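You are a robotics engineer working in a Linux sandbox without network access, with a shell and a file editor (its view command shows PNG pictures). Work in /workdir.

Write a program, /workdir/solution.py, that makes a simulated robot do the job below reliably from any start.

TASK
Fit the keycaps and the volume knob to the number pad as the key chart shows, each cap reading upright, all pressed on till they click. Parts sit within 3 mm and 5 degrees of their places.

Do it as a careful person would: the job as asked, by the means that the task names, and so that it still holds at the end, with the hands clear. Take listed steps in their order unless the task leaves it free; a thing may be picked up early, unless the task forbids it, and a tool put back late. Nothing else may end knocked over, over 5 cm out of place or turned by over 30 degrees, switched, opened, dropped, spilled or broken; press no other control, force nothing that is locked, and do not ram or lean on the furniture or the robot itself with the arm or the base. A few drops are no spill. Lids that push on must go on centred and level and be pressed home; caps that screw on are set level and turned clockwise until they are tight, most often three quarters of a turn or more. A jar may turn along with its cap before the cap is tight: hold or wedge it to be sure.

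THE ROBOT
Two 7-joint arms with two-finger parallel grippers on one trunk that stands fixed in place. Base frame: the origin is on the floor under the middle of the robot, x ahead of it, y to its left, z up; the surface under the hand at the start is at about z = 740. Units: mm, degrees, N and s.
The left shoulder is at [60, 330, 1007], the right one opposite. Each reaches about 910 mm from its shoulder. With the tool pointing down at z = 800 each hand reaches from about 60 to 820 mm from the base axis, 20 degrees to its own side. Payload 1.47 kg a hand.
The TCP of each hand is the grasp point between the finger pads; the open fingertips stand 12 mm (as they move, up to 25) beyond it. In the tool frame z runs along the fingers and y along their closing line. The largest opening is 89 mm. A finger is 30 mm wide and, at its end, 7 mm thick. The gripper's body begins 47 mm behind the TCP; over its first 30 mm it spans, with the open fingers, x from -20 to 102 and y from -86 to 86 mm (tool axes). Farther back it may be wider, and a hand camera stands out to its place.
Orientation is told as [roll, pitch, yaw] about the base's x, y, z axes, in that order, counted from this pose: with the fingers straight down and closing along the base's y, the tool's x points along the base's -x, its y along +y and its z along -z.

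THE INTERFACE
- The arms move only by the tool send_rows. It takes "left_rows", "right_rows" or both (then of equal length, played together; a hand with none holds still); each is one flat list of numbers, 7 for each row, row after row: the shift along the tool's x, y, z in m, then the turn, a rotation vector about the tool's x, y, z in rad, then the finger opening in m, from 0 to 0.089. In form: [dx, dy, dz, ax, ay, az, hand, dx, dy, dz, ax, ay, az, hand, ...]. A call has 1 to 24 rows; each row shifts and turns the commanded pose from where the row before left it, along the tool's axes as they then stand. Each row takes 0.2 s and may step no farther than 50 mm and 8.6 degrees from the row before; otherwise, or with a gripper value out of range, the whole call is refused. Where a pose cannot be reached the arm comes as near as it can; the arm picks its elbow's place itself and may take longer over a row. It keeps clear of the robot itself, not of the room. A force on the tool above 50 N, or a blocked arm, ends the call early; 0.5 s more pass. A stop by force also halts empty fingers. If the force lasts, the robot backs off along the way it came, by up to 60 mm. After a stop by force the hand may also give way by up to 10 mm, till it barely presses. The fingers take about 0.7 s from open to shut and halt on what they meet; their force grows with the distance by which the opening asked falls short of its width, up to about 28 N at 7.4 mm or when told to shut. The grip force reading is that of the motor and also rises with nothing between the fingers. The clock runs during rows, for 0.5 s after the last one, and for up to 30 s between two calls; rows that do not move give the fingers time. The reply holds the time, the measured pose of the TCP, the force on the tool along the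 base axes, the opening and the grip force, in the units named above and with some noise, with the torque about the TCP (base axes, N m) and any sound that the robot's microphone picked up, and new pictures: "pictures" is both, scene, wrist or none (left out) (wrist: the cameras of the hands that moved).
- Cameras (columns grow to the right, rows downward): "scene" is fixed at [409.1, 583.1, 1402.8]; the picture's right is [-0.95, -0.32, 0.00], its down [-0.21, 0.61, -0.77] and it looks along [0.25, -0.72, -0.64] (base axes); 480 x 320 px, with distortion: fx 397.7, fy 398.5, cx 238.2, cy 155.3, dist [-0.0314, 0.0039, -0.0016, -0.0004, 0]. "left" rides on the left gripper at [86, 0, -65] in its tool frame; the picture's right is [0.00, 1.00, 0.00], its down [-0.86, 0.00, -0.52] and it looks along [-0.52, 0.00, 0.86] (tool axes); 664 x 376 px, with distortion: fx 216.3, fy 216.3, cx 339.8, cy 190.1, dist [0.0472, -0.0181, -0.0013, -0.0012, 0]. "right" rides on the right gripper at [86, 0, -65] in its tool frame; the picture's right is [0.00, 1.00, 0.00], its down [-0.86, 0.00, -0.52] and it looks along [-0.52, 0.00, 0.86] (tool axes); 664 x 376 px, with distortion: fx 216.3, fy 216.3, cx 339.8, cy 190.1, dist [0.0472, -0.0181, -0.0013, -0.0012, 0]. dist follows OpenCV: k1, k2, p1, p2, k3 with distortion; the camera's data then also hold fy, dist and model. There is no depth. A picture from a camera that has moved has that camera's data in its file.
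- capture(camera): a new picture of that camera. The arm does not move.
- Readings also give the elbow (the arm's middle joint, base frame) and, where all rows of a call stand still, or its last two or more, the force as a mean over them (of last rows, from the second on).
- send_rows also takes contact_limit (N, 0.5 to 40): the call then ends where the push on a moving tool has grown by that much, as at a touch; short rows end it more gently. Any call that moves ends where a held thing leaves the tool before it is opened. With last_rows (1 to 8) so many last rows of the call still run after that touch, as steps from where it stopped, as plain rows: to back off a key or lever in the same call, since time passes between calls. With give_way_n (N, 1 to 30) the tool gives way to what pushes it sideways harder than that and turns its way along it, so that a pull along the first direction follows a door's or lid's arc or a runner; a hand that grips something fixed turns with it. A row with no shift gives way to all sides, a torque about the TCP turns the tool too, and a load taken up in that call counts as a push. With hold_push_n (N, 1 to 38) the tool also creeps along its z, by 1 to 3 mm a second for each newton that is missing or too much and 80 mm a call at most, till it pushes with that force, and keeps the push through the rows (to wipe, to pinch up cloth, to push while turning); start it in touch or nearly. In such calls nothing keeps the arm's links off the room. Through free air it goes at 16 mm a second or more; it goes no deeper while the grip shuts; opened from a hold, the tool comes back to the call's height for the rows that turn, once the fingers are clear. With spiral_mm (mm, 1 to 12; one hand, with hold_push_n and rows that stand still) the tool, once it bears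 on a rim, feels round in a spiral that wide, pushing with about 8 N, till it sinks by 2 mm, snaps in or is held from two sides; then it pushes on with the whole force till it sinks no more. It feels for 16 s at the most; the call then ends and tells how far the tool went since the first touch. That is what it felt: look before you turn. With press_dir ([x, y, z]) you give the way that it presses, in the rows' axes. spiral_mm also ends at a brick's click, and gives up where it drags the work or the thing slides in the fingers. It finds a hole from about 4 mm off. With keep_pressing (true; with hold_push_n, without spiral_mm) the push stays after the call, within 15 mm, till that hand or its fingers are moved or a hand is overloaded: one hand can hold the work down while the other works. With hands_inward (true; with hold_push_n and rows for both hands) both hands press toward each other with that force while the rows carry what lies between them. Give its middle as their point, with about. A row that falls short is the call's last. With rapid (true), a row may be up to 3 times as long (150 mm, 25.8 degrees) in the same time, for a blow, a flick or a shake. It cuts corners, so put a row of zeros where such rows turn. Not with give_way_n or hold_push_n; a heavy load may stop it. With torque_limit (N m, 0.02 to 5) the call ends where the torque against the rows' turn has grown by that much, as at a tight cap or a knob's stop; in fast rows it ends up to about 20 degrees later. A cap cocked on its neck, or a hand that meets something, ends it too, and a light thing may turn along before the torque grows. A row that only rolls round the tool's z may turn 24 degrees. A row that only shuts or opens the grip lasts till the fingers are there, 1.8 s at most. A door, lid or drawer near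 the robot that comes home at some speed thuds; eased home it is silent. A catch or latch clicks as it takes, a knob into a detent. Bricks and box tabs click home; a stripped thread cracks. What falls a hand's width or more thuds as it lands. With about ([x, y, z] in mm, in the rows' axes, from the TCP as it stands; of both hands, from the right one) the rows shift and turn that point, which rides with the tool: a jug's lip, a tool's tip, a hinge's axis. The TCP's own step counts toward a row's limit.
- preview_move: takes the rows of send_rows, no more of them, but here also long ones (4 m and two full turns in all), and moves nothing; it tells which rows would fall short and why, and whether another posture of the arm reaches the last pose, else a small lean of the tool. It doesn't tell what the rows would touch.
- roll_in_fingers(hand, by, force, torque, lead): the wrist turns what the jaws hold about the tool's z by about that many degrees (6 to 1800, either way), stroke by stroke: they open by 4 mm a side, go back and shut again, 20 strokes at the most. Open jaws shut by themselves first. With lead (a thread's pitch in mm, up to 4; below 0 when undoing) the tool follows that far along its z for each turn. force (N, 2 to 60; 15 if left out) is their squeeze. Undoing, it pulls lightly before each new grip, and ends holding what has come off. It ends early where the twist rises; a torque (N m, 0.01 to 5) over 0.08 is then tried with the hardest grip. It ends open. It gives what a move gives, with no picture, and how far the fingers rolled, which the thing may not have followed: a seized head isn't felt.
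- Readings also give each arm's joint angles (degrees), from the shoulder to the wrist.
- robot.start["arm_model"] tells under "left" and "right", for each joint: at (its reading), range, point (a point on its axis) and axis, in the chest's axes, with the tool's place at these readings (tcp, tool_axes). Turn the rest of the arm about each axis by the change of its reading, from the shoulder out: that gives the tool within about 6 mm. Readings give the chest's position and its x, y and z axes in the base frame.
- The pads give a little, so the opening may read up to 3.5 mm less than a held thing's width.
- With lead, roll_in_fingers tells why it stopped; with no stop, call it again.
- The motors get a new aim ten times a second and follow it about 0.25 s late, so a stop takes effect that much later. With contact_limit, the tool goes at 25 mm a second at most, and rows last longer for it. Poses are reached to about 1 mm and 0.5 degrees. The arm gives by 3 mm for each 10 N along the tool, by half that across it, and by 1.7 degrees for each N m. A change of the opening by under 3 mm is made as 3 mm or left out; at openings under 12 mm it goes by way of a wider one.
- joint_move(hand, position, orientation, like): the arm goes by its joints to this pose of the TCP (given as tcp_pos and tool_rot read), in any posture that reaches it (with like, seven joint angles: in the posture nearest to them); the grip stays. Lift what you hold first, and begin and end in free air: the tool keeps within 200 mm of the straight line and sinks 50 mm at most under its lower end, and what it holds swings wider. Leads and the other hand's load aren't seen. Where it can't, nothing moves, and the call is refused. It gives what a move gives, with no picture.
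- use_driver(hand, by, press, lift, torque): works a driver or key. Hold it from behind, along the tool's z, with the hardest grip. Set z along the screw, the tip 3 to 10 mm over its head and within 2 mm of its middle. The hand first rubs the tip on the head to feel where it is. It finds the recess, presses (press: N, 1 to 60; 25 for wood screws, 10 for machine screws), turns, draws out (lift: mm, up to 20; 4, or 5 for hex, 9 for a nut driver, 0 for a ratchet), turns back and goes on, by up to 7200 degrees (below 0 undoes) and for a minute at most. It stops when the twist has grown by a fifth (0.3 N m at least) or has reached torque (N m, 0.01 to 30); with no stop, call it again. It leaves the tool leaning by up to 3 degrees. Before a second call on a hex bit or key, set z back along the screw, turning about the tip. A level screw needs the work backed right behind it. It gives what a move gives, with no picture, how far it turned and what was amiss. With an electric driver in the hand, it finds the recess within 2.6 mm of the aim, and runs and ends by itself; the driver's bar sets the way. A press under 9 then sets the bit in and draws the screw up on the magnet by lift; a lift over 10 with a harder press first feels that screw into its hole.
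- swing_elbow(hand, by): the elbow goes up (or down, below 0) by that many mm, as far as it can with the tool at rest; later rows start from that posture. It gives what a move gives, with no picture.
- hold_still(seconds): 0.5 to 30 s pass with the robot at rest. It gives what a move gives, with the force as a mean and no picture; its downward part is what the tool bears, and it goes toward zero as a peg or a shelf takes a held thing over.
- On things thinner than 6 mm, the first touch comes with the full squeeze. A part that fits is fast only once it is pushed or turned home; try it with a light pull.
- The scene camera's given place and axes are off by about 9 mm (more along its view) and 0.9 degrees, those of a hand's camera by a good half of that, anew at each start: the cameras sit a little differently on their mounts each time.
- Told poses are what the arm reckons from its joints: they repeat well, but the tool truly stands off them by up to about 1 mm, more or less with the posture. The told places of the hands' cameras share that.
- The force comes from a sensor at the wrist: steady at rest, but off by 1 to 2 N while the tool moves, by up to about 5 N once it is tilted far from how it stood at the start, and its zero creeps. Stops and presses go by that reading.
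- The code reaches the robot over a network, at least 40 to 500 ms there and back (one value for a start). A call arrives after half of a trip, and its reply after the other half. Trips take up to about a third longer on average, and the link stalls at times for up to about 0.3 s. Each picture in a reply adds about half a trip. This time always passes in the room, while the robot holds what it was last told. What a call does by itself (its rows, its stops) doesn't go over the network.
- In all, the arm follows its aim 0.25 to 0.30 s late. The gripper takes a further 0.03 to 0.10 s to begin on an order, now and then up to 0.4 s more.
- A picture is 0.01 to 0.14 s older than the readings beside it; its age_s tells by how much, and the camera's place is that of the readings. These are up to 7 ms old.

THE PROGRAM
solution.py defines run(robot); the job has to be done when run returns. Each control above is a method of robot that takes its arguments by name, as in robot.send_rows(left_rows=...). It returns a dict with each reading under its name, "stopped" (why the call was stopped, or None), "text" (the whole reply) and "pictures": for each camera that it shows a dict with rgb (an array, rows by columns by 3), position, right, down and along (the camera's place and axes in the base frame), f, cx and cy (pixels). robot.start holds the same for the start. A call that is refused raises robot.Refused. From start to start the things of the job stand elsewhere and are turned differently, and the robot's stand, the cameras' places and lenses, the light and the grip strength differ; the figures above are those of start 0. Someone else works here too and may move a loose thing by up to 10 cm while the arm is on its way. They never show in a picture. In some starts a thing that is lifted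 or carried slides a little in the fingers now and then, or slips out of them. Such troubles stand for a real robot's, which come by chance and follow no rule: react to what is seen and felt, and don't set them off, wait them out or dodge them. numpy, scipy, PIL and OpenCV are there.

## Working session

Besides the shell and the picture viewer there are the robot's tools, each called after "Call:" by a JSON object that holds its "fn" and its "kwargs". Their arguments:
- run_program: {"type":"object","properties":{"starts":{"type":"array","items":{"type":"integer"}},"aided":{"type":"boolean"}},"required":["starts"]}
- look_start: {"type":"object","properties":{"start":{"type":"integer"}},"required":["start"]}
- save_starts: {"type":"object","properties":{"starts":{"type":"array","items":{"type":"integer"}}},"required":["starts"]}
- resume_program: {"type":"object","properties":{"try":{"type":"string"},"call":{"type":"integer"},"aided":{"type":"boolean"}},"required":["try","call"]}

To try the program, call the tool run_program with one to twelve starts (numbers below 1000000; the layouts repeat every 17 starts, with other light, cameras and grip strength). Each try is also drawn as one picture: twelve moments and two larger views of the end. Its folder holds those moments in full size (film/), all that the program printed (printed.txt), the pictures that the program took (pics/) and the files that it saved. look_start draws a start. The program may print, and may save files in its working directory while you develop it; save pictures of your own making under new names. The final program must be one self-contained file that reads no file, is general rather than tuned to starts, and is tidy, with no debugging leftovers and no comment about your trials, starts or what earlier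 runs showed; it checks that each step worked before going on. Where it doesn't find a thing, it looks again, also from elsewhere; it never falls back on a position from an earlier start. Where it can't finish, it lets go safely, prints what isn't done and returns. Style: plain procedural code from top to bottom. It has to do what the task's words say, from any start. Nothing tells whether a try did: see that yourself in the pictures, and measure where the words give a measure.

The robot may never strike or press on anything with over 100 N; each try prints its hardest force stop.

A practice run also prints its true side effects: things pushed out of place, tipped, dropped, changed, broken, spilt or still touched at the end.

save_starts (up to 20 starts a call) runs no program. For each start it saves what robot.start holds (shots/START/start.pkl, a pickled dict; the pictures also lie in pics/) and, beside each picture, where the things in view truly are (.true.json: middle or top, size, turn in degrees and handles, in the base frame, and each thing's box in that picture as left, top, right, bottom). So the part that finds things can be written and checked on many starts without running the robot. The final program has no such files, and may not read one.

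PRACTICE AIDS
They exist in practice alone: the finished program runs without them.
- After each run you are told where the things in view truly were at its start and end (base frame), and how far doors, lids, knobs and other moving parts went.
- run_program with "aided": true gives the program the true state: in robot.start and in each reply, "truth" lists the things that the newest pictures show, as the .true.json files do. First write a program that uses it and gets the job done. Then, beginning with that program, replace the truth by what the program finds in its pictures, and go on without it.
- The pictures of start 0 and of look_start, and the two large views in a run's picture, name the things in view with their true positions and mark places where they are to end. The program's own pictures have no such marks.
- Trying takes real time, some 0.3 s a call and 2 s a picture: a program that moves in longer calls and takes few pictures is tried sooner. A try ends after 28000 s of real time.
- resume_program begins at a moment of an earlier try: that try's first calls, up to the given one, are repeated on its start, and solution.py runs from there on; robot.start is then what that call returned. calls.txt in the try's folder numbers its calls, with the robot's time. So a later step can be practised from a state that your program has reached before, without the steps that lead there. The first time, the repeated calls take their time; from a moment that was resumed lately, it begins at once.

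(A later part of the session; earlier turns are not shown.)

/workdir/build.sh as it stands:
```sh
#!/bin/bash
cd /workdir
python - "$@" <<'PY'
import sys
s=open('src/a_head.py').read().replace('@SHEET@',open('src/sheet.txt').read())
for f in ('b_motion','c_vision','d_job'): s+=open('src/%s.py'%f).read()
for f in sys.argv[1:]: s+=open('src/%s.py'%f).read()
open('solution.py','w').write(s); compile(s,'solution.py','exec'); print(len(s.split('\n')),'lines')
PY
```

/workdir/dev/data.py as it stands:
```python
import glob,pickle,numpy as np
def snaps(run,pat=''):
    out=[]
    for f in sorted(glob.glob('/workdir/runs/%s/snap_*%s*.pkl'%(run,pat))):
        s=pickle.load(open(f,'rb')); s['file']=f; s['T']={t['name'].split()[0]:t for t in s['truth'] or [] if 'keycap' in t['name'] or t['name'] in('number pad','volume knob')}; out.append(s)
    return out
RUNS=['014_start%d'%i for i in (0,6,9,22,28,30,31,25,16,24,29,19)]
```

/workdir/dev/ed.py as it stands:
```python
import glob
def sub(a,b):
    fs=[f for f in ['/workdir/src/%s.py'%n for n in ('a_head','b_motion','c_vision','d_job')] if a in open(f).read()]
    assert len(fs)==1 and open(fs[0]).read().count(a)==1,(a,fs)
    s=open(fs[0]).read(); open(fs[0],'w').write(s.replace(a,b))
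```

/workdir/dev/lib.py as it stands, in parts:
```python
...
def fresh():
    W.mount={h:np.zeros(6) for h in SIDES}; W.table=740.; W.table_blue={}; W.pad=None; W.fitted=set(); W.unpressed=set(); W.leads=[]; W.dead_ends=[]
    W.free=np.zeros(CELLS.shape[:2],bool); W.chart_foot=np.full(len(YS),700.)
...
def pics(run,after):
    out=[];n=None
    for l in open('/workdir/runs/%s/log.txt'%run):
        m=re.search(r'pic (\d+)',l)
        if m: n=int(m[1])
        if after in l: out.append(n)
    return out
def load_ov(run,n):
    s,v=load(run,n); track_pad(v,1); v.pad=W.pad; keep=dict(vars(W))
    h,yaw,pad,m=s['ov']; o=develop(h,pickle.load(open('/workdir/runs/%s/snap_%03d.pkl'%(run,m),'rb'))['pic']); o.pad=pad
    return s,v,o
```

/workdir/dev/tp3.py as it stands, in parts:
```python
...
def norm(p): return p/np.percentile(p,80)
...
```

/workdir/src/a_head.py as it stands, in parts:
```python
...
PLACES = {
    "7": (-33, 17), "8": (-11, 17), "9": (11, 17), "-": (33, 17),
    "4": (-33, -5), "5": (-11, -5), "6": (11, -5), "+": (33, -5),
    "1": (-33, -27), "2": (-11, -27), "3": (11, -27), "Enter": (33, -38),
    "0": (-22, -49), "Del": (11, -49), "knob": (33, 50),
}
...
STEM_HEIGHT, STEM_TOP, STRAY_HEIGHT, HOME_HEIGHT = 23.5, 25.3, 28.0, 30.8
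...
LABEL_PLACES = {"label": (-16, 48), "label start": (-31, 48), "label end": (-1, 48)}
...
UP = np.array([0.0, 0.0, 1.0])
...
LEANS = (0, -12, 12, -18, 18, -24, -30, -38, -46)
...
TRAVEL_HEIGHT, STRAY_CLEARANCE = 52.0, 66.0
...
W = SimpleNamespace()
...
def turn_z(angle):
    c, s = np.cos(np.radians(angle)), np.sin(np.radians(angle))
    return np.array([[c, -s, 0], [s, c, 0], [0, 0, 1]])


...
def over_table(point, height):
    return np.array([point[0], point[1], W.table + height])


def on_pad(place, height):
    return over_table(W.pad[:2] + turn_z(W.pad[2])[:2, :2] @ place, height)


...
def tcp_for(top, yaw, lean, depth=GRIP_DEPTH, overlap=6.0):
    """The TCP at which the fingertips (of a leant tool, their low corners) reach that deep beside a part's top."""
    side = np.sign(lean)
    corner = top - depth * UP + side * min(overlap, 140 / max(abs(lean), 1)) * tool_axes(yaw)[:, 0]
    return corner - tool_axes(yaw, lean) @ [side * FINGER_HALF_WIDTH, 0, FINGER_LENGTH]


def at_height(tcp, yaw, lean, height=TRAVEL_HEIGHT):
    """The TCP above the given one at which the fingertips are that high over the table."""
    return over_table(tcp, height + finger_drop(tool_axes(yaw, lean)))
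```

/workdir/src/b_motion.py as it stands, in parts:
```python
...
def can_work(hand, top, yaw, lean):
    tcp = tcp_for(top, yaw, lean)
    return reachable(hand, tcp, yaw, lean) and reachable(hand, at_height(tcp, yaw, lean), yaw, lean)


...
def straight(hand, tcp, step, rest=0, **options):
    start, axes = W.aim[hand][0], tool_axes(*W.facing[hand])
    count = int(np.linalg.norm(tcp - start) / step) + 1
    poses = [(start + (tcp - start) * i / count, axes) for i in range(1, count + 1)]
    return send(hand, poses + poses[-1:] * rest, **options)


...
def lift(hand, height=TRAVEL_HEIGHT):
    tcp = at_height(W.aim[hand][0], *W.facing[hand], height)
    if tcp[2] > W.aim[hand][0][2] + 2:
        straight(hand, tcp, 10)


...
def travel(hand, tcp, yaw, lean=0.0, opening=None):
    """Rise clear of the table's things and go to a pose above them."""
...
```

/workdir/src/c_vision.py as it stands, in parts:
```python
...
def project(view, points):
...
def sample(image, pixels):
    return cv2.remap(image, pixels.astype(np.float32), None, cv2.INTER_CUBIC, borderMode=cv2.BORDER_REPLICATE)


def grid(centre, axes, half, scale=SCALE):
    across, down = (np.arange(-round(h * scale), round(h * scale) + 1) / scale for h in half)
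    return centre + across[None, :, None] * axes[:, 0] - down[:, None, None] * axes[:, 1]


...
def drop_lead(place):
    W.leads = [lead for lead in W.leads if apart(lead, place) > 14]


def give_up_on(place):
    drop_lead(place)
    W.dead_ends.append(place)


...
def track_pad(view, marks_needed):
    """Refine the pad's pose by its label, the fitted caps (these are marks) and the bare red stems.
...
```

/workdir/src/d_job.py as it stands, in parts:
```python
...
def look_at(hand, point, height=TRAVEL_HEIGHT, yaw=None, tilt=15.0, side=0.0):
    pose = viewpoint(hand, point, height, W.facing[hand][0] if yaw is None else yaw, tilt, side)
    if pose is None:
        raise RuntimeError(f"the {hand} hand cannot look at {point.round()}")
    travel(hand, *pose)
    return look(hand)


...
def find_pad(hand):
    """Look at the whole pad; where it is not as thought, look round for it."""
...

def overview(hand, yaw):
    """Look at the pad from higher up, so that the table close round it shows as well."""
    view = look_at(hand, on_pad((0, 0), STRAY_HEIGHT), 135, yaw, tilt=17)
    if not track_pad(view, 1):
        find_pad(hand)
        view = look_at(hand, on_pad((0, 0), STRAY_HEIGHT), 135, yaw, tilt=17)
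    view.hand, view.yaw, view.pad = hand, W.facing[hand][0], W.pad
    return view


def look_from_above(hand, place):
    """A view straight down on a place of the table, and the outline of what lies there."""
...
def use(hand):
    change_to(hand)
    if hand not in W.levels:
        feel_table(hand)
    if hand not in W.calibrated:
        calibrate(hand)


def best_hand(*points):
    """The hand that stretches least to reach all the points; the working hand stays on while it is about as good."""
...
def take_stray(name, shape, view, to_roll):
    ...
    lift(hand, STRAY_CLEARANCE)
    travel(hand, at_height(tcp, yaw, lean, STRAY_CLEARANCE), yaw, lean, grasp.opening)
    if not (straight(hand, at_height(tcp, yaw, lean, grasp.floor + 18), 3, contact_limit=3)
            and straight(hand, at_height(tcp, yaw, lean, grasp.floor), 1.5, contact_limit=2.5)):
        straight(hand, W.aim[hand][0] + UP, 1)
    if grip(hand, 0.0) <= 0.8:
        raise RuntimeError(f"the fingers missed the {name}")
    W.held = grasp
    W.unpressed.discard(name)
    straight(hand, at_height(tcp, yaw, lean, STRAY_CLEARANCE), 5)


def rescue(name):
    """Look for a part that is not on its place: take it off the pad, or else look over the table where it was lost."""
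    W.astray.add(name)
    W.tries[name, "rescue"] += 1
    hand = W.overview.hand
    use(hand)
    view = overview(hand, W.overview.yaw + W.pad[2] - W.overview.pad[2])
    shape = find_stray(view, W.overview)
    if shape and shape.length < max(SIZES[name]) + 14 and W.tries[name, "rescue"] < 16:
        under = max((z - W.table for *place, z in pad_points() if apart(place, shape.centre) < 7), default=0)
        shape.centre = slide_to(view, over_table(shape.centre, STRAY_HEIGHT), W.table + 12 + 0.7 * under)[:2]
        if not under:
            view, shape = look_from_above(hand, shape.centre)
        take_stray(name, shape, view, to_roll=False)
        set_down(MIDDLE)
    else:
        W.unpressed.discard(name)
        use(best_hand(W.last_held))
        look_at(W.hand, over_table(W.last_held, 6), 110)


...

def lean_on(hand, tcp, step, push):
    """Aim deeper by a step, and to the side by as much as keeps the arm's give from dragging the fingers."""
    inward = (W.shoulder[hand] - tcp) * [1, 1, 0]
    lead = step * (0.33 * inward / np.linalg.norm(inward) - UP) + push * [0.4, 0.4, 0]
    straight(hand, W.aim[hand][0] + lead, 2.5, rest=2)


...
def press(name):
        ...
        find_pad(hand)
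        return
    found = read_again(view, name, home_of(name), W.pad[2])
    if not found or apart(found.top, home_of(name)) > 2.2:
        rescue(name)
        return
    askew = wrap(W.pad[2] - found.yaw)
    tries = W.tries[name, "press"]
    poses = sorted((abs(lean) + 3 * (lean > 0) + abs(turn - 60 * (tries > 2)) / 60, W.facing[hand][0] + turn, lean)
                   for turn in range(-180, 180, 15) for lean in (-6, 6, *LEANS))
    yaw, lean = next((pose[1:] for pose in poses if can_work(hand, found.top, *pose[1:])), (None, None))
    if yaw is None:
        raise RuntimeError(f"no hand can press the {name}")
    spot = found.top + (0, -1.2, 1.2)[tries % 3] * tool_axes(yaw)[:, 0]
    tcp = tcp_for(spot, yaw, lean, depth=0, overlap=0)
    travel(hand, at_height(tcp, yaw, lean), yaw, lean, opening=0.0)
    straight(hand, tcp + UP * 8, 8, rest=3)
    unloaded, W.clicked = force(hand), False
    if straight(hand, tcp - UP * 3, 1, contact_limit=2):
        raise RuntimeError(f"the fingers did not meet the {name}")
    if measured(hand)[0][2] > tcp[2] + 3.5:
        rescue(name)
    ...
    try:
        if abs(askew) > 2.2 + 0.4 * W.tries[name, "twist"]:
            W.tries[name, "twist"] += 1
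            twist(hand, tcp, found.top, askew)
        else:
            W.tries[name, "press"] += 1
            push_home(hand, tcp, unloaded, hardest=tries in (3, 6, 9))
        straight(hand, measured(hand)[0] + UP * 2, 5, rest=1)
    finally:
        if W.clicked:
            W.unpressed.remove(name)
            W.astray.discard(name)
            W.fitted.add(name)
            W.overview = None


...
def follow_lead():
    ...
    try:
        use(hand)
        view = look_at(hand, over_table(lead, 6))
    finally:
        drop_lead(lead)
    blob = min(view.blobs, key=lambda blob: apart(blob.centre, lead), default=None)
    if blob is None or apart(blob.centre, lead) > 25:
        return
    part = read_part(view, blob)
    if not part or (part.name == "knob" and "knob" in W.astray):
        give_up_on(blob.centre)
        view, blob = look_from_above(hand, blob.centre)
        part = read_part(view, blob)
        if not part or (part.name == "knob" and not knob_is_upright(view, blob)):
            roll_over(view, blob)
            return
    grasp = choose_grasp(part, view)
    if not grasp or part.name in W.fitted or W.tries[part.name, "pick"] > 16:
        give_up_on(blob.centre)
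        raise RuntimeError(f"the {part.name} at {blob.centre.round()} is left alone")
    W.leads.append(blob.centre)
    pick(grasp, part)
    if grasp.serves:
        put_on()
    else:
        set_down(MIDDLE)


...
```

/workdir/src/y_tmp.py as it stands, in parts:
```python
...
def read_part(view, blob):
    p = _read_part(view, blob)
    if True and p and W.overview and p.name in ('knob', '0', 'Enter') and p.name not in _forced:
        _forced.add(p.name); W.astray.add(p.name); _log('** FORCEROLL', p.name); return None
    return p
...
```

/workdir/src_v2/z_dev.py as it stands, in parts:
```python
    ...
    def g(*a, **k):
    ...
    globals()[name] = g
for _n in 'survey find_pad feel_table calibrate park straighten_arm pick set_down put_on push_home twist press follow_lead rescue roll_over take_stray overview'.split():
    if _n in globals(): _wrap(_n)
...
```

```bash
cd /workdir && python - <<'EOF' && ./build.sh && sed -n '/^def rescue/,/^def knob_is_upright/p;/^def press/,/^def next_step/p' src/d_job.py
exec(open('/workdir/dev/ed.py').read())
sub('''    finally:
        drop_lead(lead)
''','''    finally:
        give_up_on(lead)
''')
sub('''        return
    part = read_part(view, blob)
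    if not part or (part.name == "knob" and "knob" in W.astray):
        give_up_on(blob.centre)
''','''        return
    give_up_on(blob.centre)
    part = read_part(view, blob)
    if not part or (part.name == "knob" and "knob" in W.astray):
''')
sub('''        give_up_on(blob.centre)
        raise RuntimeError(f"the {part.name} at''','''        raise RuntimeError(f"the {part.name} at''')
sub('''def give_up_on(place):
    drop_lead(place)
    W.dead_ends.append(place)
''','''def tick_off(place):
    drop_lead(place)
    W.visited.append(place)
''')
for f in ('c_vision','d_job'):
    p='/workdir/src/%s.py'%f; s=open(p).read(); open(p,'w').write(s.replace('give_up_on','tick_off').replace('dead_ends','visited'))
sub('''        W.unpressed.discard(name)
        use(best_hand(W.last_held))
''','''        W.unpressed.discard(name)
        W.visited = []
        use(best_hand(W.last_held))
''')
sub('''        if not under:
            view, shape = look_from_above(hand, shape.centre)
''','''        if not under:
            view, shape = look_from_above(hand, shape.centre)
        elif W.tries[name, "rescue"] in (4, 8):
            drag_toward_label(hand, shape.centre)
            return
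''')
sub('''def rescue(name):''','''def fingertip_pose(hand, point, leans, wanted_turn=0):
    """A yaw and one of the leans at which the shut fingers can bear on a point."""
    poses = sorted((abs(lean) + 3 * (lean > 0) + abs(turn - wanted_turn) / 60, W.facing[hand][0] + turn, lean)
                   for turn in range(-180, 180, 15) for lean in leans)
    for _, yaw, lean in poses:
        if can_work(hand, point, yaw, lean):
            return yaw, lean
    raise RuntimeError(f"the {hand} fingertips do not reach {point.round()}")


def drag_toward_label(hand, place):
    """Under the fingertips, slide a part that is hemmed in on the pad a little toward where there is room."""
    top = over_table(place, STRAY_HEIGHT)
    way = on_pad(LABEL_PLACES["label"], STRAY_HEIGHT) - top
    yaw, lean = fingertip_pose(hand, top, (-30, -38, -46))
    tcp = tcp_for(top, yaw, lean, depth=0, overlap=0)
    lift(hand, STRAY_CLEARANCE)
    travel(hand, at_height(tcp, yaw, lean, STRAY_CLEARANCE), yaw, lean, opening=0.0)
    if not straight(hand, tcp - UP * 5, 1.5, contact_limit=2):
        straight(hand, W.aim[hand][0] - UP * 2, 1)
        straight(hand, W.aim[hand][0] + way * 20 / max(20, np.linalg.norm(way)), 2)
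    lift(hand, STRAY_CLEARANCE)


def rescue(name):''')
sub('''    poses = sorted((abs(lean) + 3 * (lean > 0) + abs(turn - 60 * (tries > 2)) / 60, W.facing[hand][0] + turn, lean)
                   for turn in range(-180, 180, 15) for lean in (-6, 6, *LEANS))
    yaw, lean = next((pose[1:] for pose in poses if can_work(hand, found.top, *pose[1:])), (None, None))
    if yaw is None:
        raise RuntimeError(f"no hand can press the {name}")
''','''    yaw, lean = fingertip_pose(hand, found.top, (-6, 6, *LEANS), wanted_turn=60 * (tries > 2))
''')
EOF
sed -i 's/W.dead_ends/W.visited/' dev/lib.py; grep -n "DROP 6" runs/022_start14/log.txt; L=$(grep -n "DROP 6" runs/022_start14/log.txt | head -1 | cut -d: -f1); sed -n "$((L+1)),$((L+5))p" runs/022_start14/log.txt | cut -c1-80; grep -c . runs/022_start14/calls.txt
```

```text
1329 lines
def rescue(name):
    """Look for a part that is not on its place: take it off the pad, or else look over the table where it was lost."""
    W.astray.add(name)
    W.tries[name, "rescue"] += 1
    hand = W.overview.hand
    use(hand)
    view = overview(hand, W.overview.yaw + W.pad[2] - W.overview.pad[2])
    shape = find_stray(view, W.overview)
    if shape and shape.length < max(SIZES[name]) + 14 and W.tries[name, "rescue"] < 16:
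        under = max((z - W.table for *place, z in pad_points() if apart(place, shape.centre) < 7), default=0)
        shape.centre = slide_to(view, over_table(shape.centre, STRAY_HEIGHT), W.table + 12 + 0.7 * under)[:2]
        if not under:
            view, shape = look_from_above(hand, shape.centre)
        elif W.tries[name, "rescue"] in (4, 8):
            drag_toward_label(hand, shape.centre)
            return
        take_stray(name, shape, view, to_roll=False)
        set_down(MIDDLE)
    else:
        W.unpressed.discard(name)
        W.visited = []
        use(best_hand(W.last_held))
        look_at(W.hand, over_table(W.last_held, 6), 110)


def knob_is_upright(view, shape):
def press(name):
    """Check that a part sits on its place; turn it straight if it is askew, else press it on with the shut fingers."""
    hand = best_hand(home_of(name))
    use(hand)
    view = look_at(hand, on_pad(np.multiply(PLACES[name], 0.6), HOME_HEIGHT), 70)
    if not track_pad(view, 1):
        find_pad(hand)
        return
    found = read_again(view, name, home_of(name), W.pad[2])
    if not found or apart(found.top, home_of(name)) > 2.2:
        rescue(name)
        return
    askew = wrap(W.pad[2] - found.yaw)
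    tries = W.tries[name, "press"]
    yaw, lean = fingertip_pose(hand, found.top, (-6, 6, *LEANS), wanted_turn=60 * (tries > 2))
    spot = found.top + (0, -1.2, 1.2)[tries % 3] * tool_axes(yaw)[:, 0]
    tcp = tcp_for(spot, yaw, lean, depth=0, overlap=0)
    travel(hand, at_height(tcp, yaw, lean), yaw, lean, opening=0.0)
    straight(hand, tcp + UP * 8, 8, rest=3)
    unloaded, W.clicked = force(hand), False
    if straight(hand, tcp - UP * 3, 1, contact_limit=2):
        raise RuntimeError(f"the fingers did not meet the {name}")
    if measured(hand)[0][2] > tcp[2] + 3.5:
        rescue(name)
        return
    try:
        if abs(askew) > 2.2 + 0.4 * W.tries[name, "twist"]:
            W.tries[name, "twist"] += 1
            twist(hand, tcp, found.top, askew)
        else:
            W.tries[name, "press"] += 1
            push_home(hand, tcp, unloaded, hardest=tries in (3, 6, 9))
        straight(hand, measured(hand)[0] + UP * 2, 5, rest=1)
    finally:
        if W.clicked:
            W.unpressed.remove(name)
            W.astray.discard(name)
            W.fitted.add(name)
            W.overview = None


# ---------------------------------------------------------------- the job

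def follow_lead():
    """Look at the nearest place where a part may lie, and take what is there to the pad or toward it."""
    here = W.aim[W.hand][0]
    lead = min(W.leads, key=lambda lead: apart(lead, here) + 1000 * (best_hand(lead, W.pad) != W.hand))
    hand = best_hand(lead, W.pad)
    try:
        use(hand)
        view = look_at(hand, over_table(lead, 6))
    finally:
        tick_off(lead)
    blob = min(view.blobs, key=lambda blob: apart(blob.centre, lead), default=None)
    if blob is None or apart(blob.centre, lead) > 25:
        return
    tick_off(blob.centre)
    part = read_part(view, blob)
    if not part or (part.name == "knob" and "knob" in W.astray):
        view, blob = look_from_above(hand, blob.centre)
        part = read_part(view, blob)
        if not part or (part.name == "knob" and not knob_is_upright(view, blob)):
            roll_over(view, blob)
            return
    grasp = choose_grasp(part, view)
    if not grasp or part.name in W.fitted or W.tries[part.name, "pick"] > 16:
        raise RuntimeError(f"the {part.name} at {blob.centre.round()} is left alone")
    W.leads.append(blob.centre)
    pick(grasp, part)
    if grasp.serves:
        put_on()
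    else:
        set_down(MIDDLE)


def next_step():
972: 892.5      ** DROP 6 [ 9.7 32.4]
 892.5      #629 r [607.1, -106.7, 812.5] [0.0, -0.6, 172.4] F [0.2, -0.8, -0.4]
 898.1      #630 r [663.0, -56.3, 812.2] [0.5, 0.2, 90.1] F [0.3, -0.3, -0.5] w 
 902.3      #631 r [662.9, -56.3, 812.2] [0.5, 0.2, 90.1] F [0.3, -0.1, -0.5] w 
 903.8      #632 r [662.9, -56.3, 812.2] [0.5, 0.2, 90.1] F [0.3, -0.3, -0.4] w 
 905.4      !! RuntimeError('dropped on purpose') 
1328
```

```bash
cd /workdir && python - <<'EOF' && cat > src/y_drag.py <<'EOF2'
exec(open('/workdir/dev/ed.py').read())
sub('''def overview(hand, yaw):
    """Look at the pad from higher up, so that the table close round it shows as well."""
    view = look_at(hand, on_pad((0, 0), STRAY_HEIGHT), 135, yaw, tilt=17)
    if not track_pad(view, 1):
        find_pad(hand)
        view = look_at(hand, on_pad((0, 0), STRAY_HEIGHT), 135, yaw, tilt=17)
''','''def look_at_pad(hand, place, height, yaw=None):
    """Look at a place on the pad and bring the pad's pose up to date."""
    view = look_at(hand, on_pad(place, STRAY_HEIGHT), height, yaw, tilt=16)
    if not track_pad(view, 1):
        find_pad(hand)
        view = look_at(hand, on_pad(place, STRAY_HEIGHT), height, yaw, tilt=16)
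        track_pad(view, 0)
    return view


def overview(hand, yaw):
    """Look at the pad from higher up, so that the table close round it shows as well."""
    view = look_at_pad(hand, (0, 0), 135, yaw)
''')
sub('''    view = look_at(hand, on_pad(np.multiply(PLACES[name], 0.6), HOME_HEIGHT), 70)
    if not track_pad(view, 1):
        find_pad(hand)
        return
''','''    view = look_at_pad(hand, np.multiply(PLACES[name], 0.6), 70)
''')
sub('''    if straight(hand, tcp - UP * 3, 1, contact_limit=2):
        raise''','''    if straight(hand, tcp - UP * 4, 1, contact_limit=2):
        W.tries[name, "press"] += 1
        raise''')
EOF

_put_on = put_on; _did = Counter()
def put_on():
    g, hand = W.held, W.hand
    row = [n for n in ('9', '8', '7') if n in W.fitted]
    _did[g.name] += 1
    if not row or _did[g.name] > 1 or SIZES[g.name] != (17, 17, 12) or _did['n'] >= 3: return _put_on()
    top, yaw = on_pad((PLACES[row[0]][0], 37), 27), W.pad[2] + g.turn
    if not can_work(hand, top, yaw, g.lean): return _put_on()
    _did['n'] += 1; _log('** DROP', g.name)
    travel(hand, at_height(tcp_for(top, yaw, g.lean), yaw, g.lean), yaw, g.lean)
    straight(hand, tcp_for(top + UP * 9, yaw, g.lean), 2, contact_limit=3)
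    let_go(hand); W.unpressed.add(g.name); W.tries[g.name, 'rescue'] = 3
EOF2
sed -i "s/take_stray overview'/take_stray overview drag_toward_label'/" src/z_dev.py; ./build.sh y_drag z_dev
```

```text
1413 lines
```

Call:
{"fn": "run_program", "kwargs": {"starts": [14,8], "aided": true}}

```text
start 14: the program ran to its end; ended at 1282 s after 909 calls; force stops 0; side effects: none; picture: runs/023_start14/film.png
truly, at the start (base frame, mm): number pad middle [697.0, -64.0, 754.0], turned 93.0 degrees; volume knob middle [753.0, -281.0, 747.0], turned -45.0 degrees; seven keycap middle [664.0, 134.0, 746.0], turned 88.0 degrees; eight keycap middle [730.0, 52.0, 746.0], turned 6.0 degrees; nine keycap middle [593.0, -53.0, 746.0], turned 153.0 degrees; minus keycap middle [641.0, -195.0, 746.0], turned -138.0 degrees; four keycap middle [573.0, -108.0, 746.0], turned -134.0 degrees; five keycap middle [603.0, 110.0, 746.0], turned -44.0 degrees; six keycap middle [513.0, -192.0, 746.0], turned -49.0 degrees; plus keycap middle [461.0, -79.0, 746.0], turned 34.0 degrees; one keycap middle [767.0, 115.0, 746.0], turned 86.0 degrees; two keycap middle [572.0, 44.0, 746.0], turned -144.0 degrees; three keycap middle [666.0, -266.0, 746.0], turned -161.0 degrees; enter keycap middle [770.0, -196.0, 746.0], turned -175.0 degrees; zero keycap middle [716.0, -182.0, 746.0], turned 159.0 degrees; point keycap middle [729.0, 210.0, 746.0], turned -132.0 degrees
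truly, at the end (base frame, mm): number pad middle [697.0, -64.0, 754.0], turned 93.0 degrees; volume knob middle [646.0, -34.0, 764.0], turned -48.0 degrees; seven keycap middle [682.0, -98.0, 765.0], turned 95.0 degrees; eight keycap middle [681.0, -76.0, 765.0], turned 93.0 degrees; nine keycap middle [680.0, -54.0, 765.0], turned 93.0 degrees; minus keycap middle [654.0, -86.0, 761.0], turned -99.0 degrees; four keycap middle [704.0, -97.0, 765.0], turned 93.0 degrees; five keycap middle [703.0, -75.0, 765.0], turned 93.0 degrees; six keycap middle [702.0, -53.0, 765.0], turned 93.0 degrees; plus keycap middle [662.0, -53.0, 761.0], turned 93.0 degrees; one keycap middle [726.0, -96.0, 765.0], turned 93.0 degrees; two keycap middle [725.0, -74.0, 765.0], turned 93.0 degrees; three keycap middle [724.0, -52.0, 765.0], turned 94.0 degrees; enter keycap middle [734.0, -29.0, 765.0], turned 93.0 degrees; zero keycap middle [747.0, -84.0, 765.0], turned 93.0 degrees; point keycap middle [746.0, -51.0, 765.0], turned 94.0 degrees
Trying again: the right hand was stopped: stopped in row 14 (right hand): the held thing left the tool; the commanded pose is now the measured one
Trying again: the right hand was stopped: stopped in row 12 (right hand): the held thing left the tool; the commanded pose is now the measured one
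Not done: -, +

start 8: the program ran to its end; ended at 1327 s after 915 calls; force stops 0; side effects: none; picture: runs/023_start8/film.png
truly, at the start (base frame, mm): number pad middle [572.0, -191.0, 754.0], turned 160.0 degrees; volume knob middle [664.0, -34.0, 747.0], turned 94.0 degrees; seven keycap middle [427.0, -72.0, 746.0], turned -55.0 degrees; eight keycap middle [725.0, 120.0, 746.0], turned -178.0 degrees; nine keycap middle [364.0, -190.0, 746.0], turned -66.0 degrees; minus keycap middle [631.0, -80.0, 746.0], turned -58.0 degrees; four keycap middle [658.0, 54.0, 746.0], turned -146.0 degrees; five keycap middle [565.0, 62.0, 746.0], turned -99.0 degrees; six keycap middle [455.0, -336.0, 746.0], turned 126.0 degrees; plus keycap middle [462.0, -188.0, 746.0], turned 89.0 degrees; one keycap middle [692.0, -74.0, 746.0], turned 64.0 degrees; two keycap middle [547.0, -18.0, 746.0], turned -28.0 degrees; three keycap middle [676.0, -237.0, 746.0], turned 1.0 degrees; enter keycap middle [503.0, 109.0, 746.0], turned 54.0 degrees; zero keycap middle [604.0, 206.0, 746.0], turned -2.0 degrees; point keycap middle [482.0, 37.0, 746.0], turned 152.0 degrees
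truly, at the end (base frame, mm): number pad middle [571.0, -190.0, 754.0], turned 160.0 degrees; volume knob middle [523.0, -226.0, 764.0], turned 104.0 degrees; seven keycap middle [596.0, -218.0, 765.0], turned 161.0 degrees; eight keycap middle [576.0, -210.0, 765.0], turned 160.0 degrees; nine keycap middle [555.0, -202.0, 765.0], turned 160.0 degrees; minus keycap middle [535.0, -195.0, 765.0], turned 161.0 degrees; four keycap middle [604.0, -197.0, 765.0], turned 158.0 degrees; five keycap middle [584.0, -190.0, 765.0], turned 160.0 degrees; six keycap middle [563.0, -182.0, 765.0], turned 160.0 degrees; plus keycap middle [542.0, -174.0, 765.0], turned 160.0 degrees; one keycap middle [612.0, -177.0, 765.0], turned 159.0 degrees; two keycap middle [591.0, -169.0, 765.0], turned 160.0 degrees; enter keycap middle [554.0, -143.0, 765.0], turned 160.0 degrees; zero keycap middle [609.0, -152.0, 765.0], turned 160.0 degrees; point keycap middle [578.0, -141.0, 765.0], turned 161.0 degrees; battery shell middle [565.0, -580.0, 748.0], turned -90.0 degrees
Trying again: there is no part to be read at [ 795. -253.]
Trying again: the 2 has slid in the fingers
Trying again: the 0 has slid in the fingers
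All parts are on and have clicked.
```

```bash
cd /workdir && for r in 14 8; do echo "== $r"; grep -E "\*\*|!!|>rescue|=find_stray|>take_stray|>drag|TRUE (\+|-|[0-9]) .*z\[75[5-9]|TRUE (\+|-|[0-9]) .*tilt[1-9][0-9]" runs/023_start$r/log.txt | sed -E 's/off\[[^]]*\].*//' | cut -c1-125 | awk '{k=$2 $3 $4 $5 $6} k!=q{print} {q=k}' | head -36; done
```

```text
== 14
 224.2      ** DROP 4
 242.9       TRUE 4 c[660.0, -56.0, 761.0] yaw93 tilt0 z[755.0, 767.0] 
 242.9    >rescue 4
 252.3         TRUE 4 c[660.0, -56.0, 761.0] yaw93 tilt0 z[755.0, 767.0] 
 252.3      =find_stray view -> <centre=[659.9 -58. ] length=19.50 width=16.50 yaw=93.08>
 252.3         TRUE 4 c[660.0, -56.0, 761.0] yaw93 tilt0 z[755.0, 767.0] 
 252.3      >drag_toward_label right [658.5 -56.3]
 270.5       TRUE 4 c[658.0, -56.0, 761.0] yaw92 tilt0 z[755.0, 767.0] 
 270.5    >rescue 4
 272.8         TRUE 4 c[658.0, -56.0, 761.0] yaw92 tilt0 z[755.0, 767.0] 
 272.8      =find_stray view -> <centre=[658.5 -57.3] length=19.00 width=16.00 yaw=93.10>
 272.8         TRUE 4 c[658.0, -56.0, 761.0] yaw92 tilt0 z[755.0, 767.0] 
 272.8      >take_stray 4 <centre=[657.2 -55.7] length=19.00 width=16.00 yaw=93.10> view
 351.6      ** DROP +
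 362.3       TRUE + c[661.0, -53.0, 761.0] yaw93 tilt0 z[755.0, 767.0] 
 362.3    >rescue +
 367.1         TRUE + c[661.0, -53.0, 761.0] yaw93 tilt0 z[755.0, 767.0] 
 367.1      =find_stray view -> None
 367.1         TRUE + c[661.0, -53.0, 761.0] yaw93 tilt0 z[755.0, 767.0] 
 382.1      ** DROP -
 396.2       TRUE - c[655.0, -86.0, 761.0] yaw-99 tilt180 z[755.0, 767.0] 
 396.2    >rescue -
 401.1         TRUE + c[662.0, -53.0, 761.0] yaw93 tilt0 z[755.0, 767.0] 
 401.1         TRUE - c[655.0, -86.0, 761.0] yaw-99 tilt180 z[755.0, 767.0] 
 401.1      =find_stray view -> None
 401.1         TRUE + c[662.0, -53.0, 761.0] yaw93 tilt0 z[755.0, 767.0] 
 401.1         TRUE - c[655.0, -86.0, 761.0] yaw-99 tilt180 z[755.0, 767.0] 
 636.6      !! RuntimeError('the right hand was stopped: stopped in row 14 (right hand): the held thing left the tool; the co
 638.8    >rescue 6
 644.5         TRUE + c[662.0, -53.0, 761.0] yaw93 tilt0 z[755.0, 767.0] 
 644.5         TRUE - c[654.0, -86.0, 761.0] yaw-99 tilt180 z[755.0, 767.0] 
 644.5      =find_stray view -> None
 644.5         TRUE + c[662.0, -53.0, 761.0] yaw93 tilt0 z[755.0, 767.0] 
 644.5         TRUE - c[654.0, -86.0, 761.0] yaw-99 tilt180 z[755.0, 767.0] 
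 982.0      !! RuntimeError('the right hand was stopped: stopped in row 12 (right hand): the held thing left the tool; the co
 984.4    >rescue Del
== 8
 432.9      !! RuntimeError('there is no part to be read at [ 795. -253.]') 
 446.4      ** DROP 6
 456.3       TRUE 6 c[590.0, -236.0, 761.0] yaw159 tilt0 z[755.0, 767.0] 
 456.3    >rescue 6
 461.3         TRUE 6 c[590.0, -236.0, 761.0] yaw159 tilt0 z[755.0, 767.0] 
 461.3      =find_stray view -> <centre=[ 588.4 -232.8] length=21.65 width=16.94 yaw=157.07>
 461.3         TRUE 6 c[590.0, -236.0, 761.0] yaw159 tilt0 z[755.0, 767.0] 
 461.3      >drag_toward_label right [ 590.2 -234.7]
 480.0       TRUE 6 c[590.0, -238.0, 761.0] yaw159 tilt0 z[755.0, 767.0] 
 480.0    >rescue 6
 482.4         TRUE 6 c[590.0, -238.0, 761.0] yaw159 tilt0 z[755.0, 767.0] 
 482.4      =find_stray view -> <centre=[ 587.7 -235.1] length=22.59 width=15.99 yaw=155.21>
 482.4         TRUE 6 c[590.0, -238.0, 761.0] yaw159 tilt0 z[755.0, 767.0] 
 482.4      >take_stray 6 <centre=[ 589.6 -237.1] length=22.59 width=15.99 yaw=155.21> view
 564.8      ** DROP 2
 580.6       TRUE 2 c[590.0, -239.0, 761.0] yaw166 tilt0 z[755.0, 767.0] 
 580.6    >rescue 2
 589.4         TRUE 2 c[590.0, -239.0, 761.0] yaw166 tilt0 z[755.0, 767.0] 
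 589.4      =find_stray view -> <centre=[ 588.2 -235.4] length=21.50 width=16.50 yaw=159.48>
 589.4         TRUE 2 c[590.0, -239.0, 761.0] yaw166 tilt0 z[755.0, 767.0] 
 589.4      >drag_toward_label right [ 590.  -237.4]
 607.8       TRUE 2 c[576.0, -237.0, 763.0] yaw-13 tilt97 z[754.0, 772.0] 
 607.8    >rescue 2
 610.2         TRUE 2 c[576.0, -237.0, 763.0] yaw-13 tilt97 z[754.0, 772.0] 
 610.2      =find_stray view -> <centre=[ 576.4 -235.4] length=20.28 width=15.41 yaw=74.13>
 610.2         TRUE 2 c[576.0, -237.0, 763.0] yaw-13 tilt97 z[754.0, 772.0] 
 610.2      >take_stray 2 <centre=[ 577.9 -237.4] length=20.28 width=15.41 yaw=74.13> view
 649.6       TRUE 2 c[466.0, -10.0, 748.0] yaw-17 tilt97 z[739.0, 757.0] 
 649.6      >take_stray 2 <centre=[466.   -8.4] length=19.08 width=14.91 yaw=74.74> view
 697.7       TRUE 2 c[513.0, 5.0, 746.0] yaw96 tilt180 z[740.0, 752.0] 
 697.7      >take_stray 2 <centre=[514.1   5.6] length=19.10 width=18.76 yaw=5.71> view
 737.2       TRUE 2 c[461.0, -1.0, 748.0] yaw91 tilt97 z[739.0, 757.0] 
 737.2      >take_stray 2 <centre=[460.8   0.9] length=19.19 width=14.31 yaw=3.18> view
 792.0      !! RuntimeError('the 2 has slid in the fingers') 
 873.5      ** DROP 9
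 888.0       TRUE 9 c[591.0, -235.0, 761.0] yaw158 tilt0 z[755.0, 767.0] 
```

```bash
cd /workdir && cat > dev/w8.py <<'EOF'
exec(open('/workdir/dev/lib.py').read())
rows=[]
for run,n in [('023_start14',n) for n in pics('023_start14','=find_stray')[2:4]]:
    s,v,o=load_ov(run,n); ims=[]
    for e in (o,v):
        pts=grid(over_table(e.pad,STRAY_HEIGHT),turn_z(e.pad[2]),(84,99)); ims.append(sample(e.picture['rgb'],project(e,pts))[...,::-1])
    rows+=ims; print(n)
cv2.imwrite('/workdir/v/a.png',np.hstack(rows))
EOF
python dev/w8.py; awk '$1>=252.3 && $1<=268' runs/023_start14/log.txt | grep -E "#[0-9]+ r" | sed -E 's/J \[[^]]*\]//; s/STOP.*/STOP/' | cut -c1-110
```

```text
51
57
 252.3        #173 r [659.1, -57.2, 836.0] [0.0, 30.0, 107.9] F [-0.4, -0.7, 0.2] w 0.0   
 255.2        #174 r [657.9, -55.5, 798.1] [0.1, 29.9, 107.9] F [-0.6, -0.7, 0.4] w 0.0   
 260.6        #175 r [658.1, -55.6, 795.8] [0.1, 29.9, 107.9] F [-0.5, -0.7, 1.1] w 0.0  STOP
 262.2        #176 r [658.2, -55.6, 795.6] [0.0, 29.9, 107.9] F [-1.7, -1.3, 4.1] w 0.0   
 263.4        #177 r [652.5, -74.5, 794.0] [0.1, 29.9, 107.9] F [-0.5, -0.8, 0.3] w 0.0   
 266.3        #178 r [652.7, -74.5, 835.5] [0.0, 29.9, 107.9] F [-0.4, -0.7, 0.3] w 0.0   
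 267.9    #180 r [686.5, -36.3, 834.9] [0.1, 0.1, 108.0] F [0.0, -0.2, -0.3] w 0.0   
```

View /workdir/v/a.png

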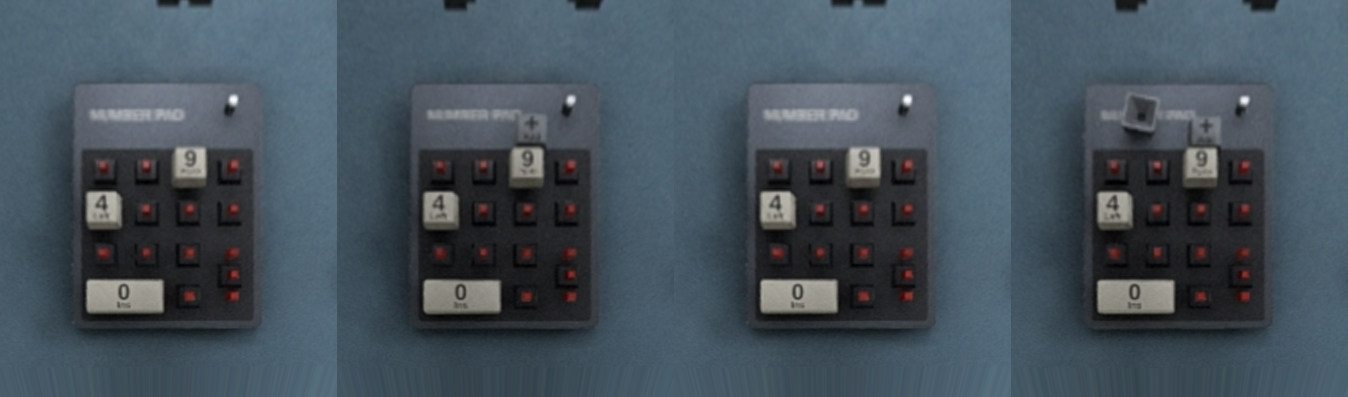

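```bash
cd /workdir && python - <<'EOF'
exec(open('/workdir/dev/ed.py').read())
s=open('src/d_job.py').read()
a=s.index('def drag_toward_label'); b=s.index('def rescue')
s=s[:a]+s[b:]
a=s.index('def fingertip_pose'); b=s.index('def rescue'); fp=s[a:b]; s=s[:a]+s[b:]
s=s.replace('def lean_on(','''def pressing_pose(hand, point, wanted_turn):
    """A yaw and a slight lean at which the edge of the shut fingers can bear on a point."""
    poses = sorted((abs(lean) + 3 * (lean > 0) + abs(turn - wanted_turn) / 60, W.facing[hand][0] + turn, lean)
                   for turn in range(-180, 180, 15) for lean in (-6, 6, *LEANS))
    for _, yaw, lean in poses:
        if can_work(hand, point, yaw, lean):
            return yaw, lean
    raise RuntimeError(f"the {hand} fingertips do not reach {point.round()}")


def lean_on(''')
open('src/d_job.py','w').write(s)
sub('''        elif W.tries[name, "rescue"] in (4, 8):
            drag_toward_label(hand, shape.centre)
            return
''','')
sub('fingertip_pose(hand, found.top, (-6, 6, *LEANS), wanted_turn=60 * (tries > 2))','pressing_pose(hand, found.top, wanted_turn=60 * (tries > 2))')
EOF
cat > dev/w9.py <<'EOF'
exec(open('/workdir/dev/lib.py').read())
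rows=[]
for run,n in [('023_start14',51),('023_start14',57),('023_start8',pics('023_start8','=find_stray')[0]),('022_start10',pics('022_start10','=find_stray')[0]),('022_start7',pics('022_start7','=find_stray')[0])]:
    s,v,o=load_ov(run,n); T=[]
    for e in (o,v):
        pts=grid(over_table(e.pad,STRAY_HEIGHT),turn_z(e.pad[2]),(60,76)); T.append(sample(e.tint,project(e,pts)))
    d=T[1]-T[0]; g=lambda x,k:np.uint8(np.clip(128+k*x,0,255))
    rows.append(np.vstack([g(d[...,2]-d[...,0]/2,400),g(-d[...,0],800)]))
cv2.imwrite('/workdir/v/a.png',np.hstack(rows))
EOF
python dev/w9.py
```

```text
(no output)
```

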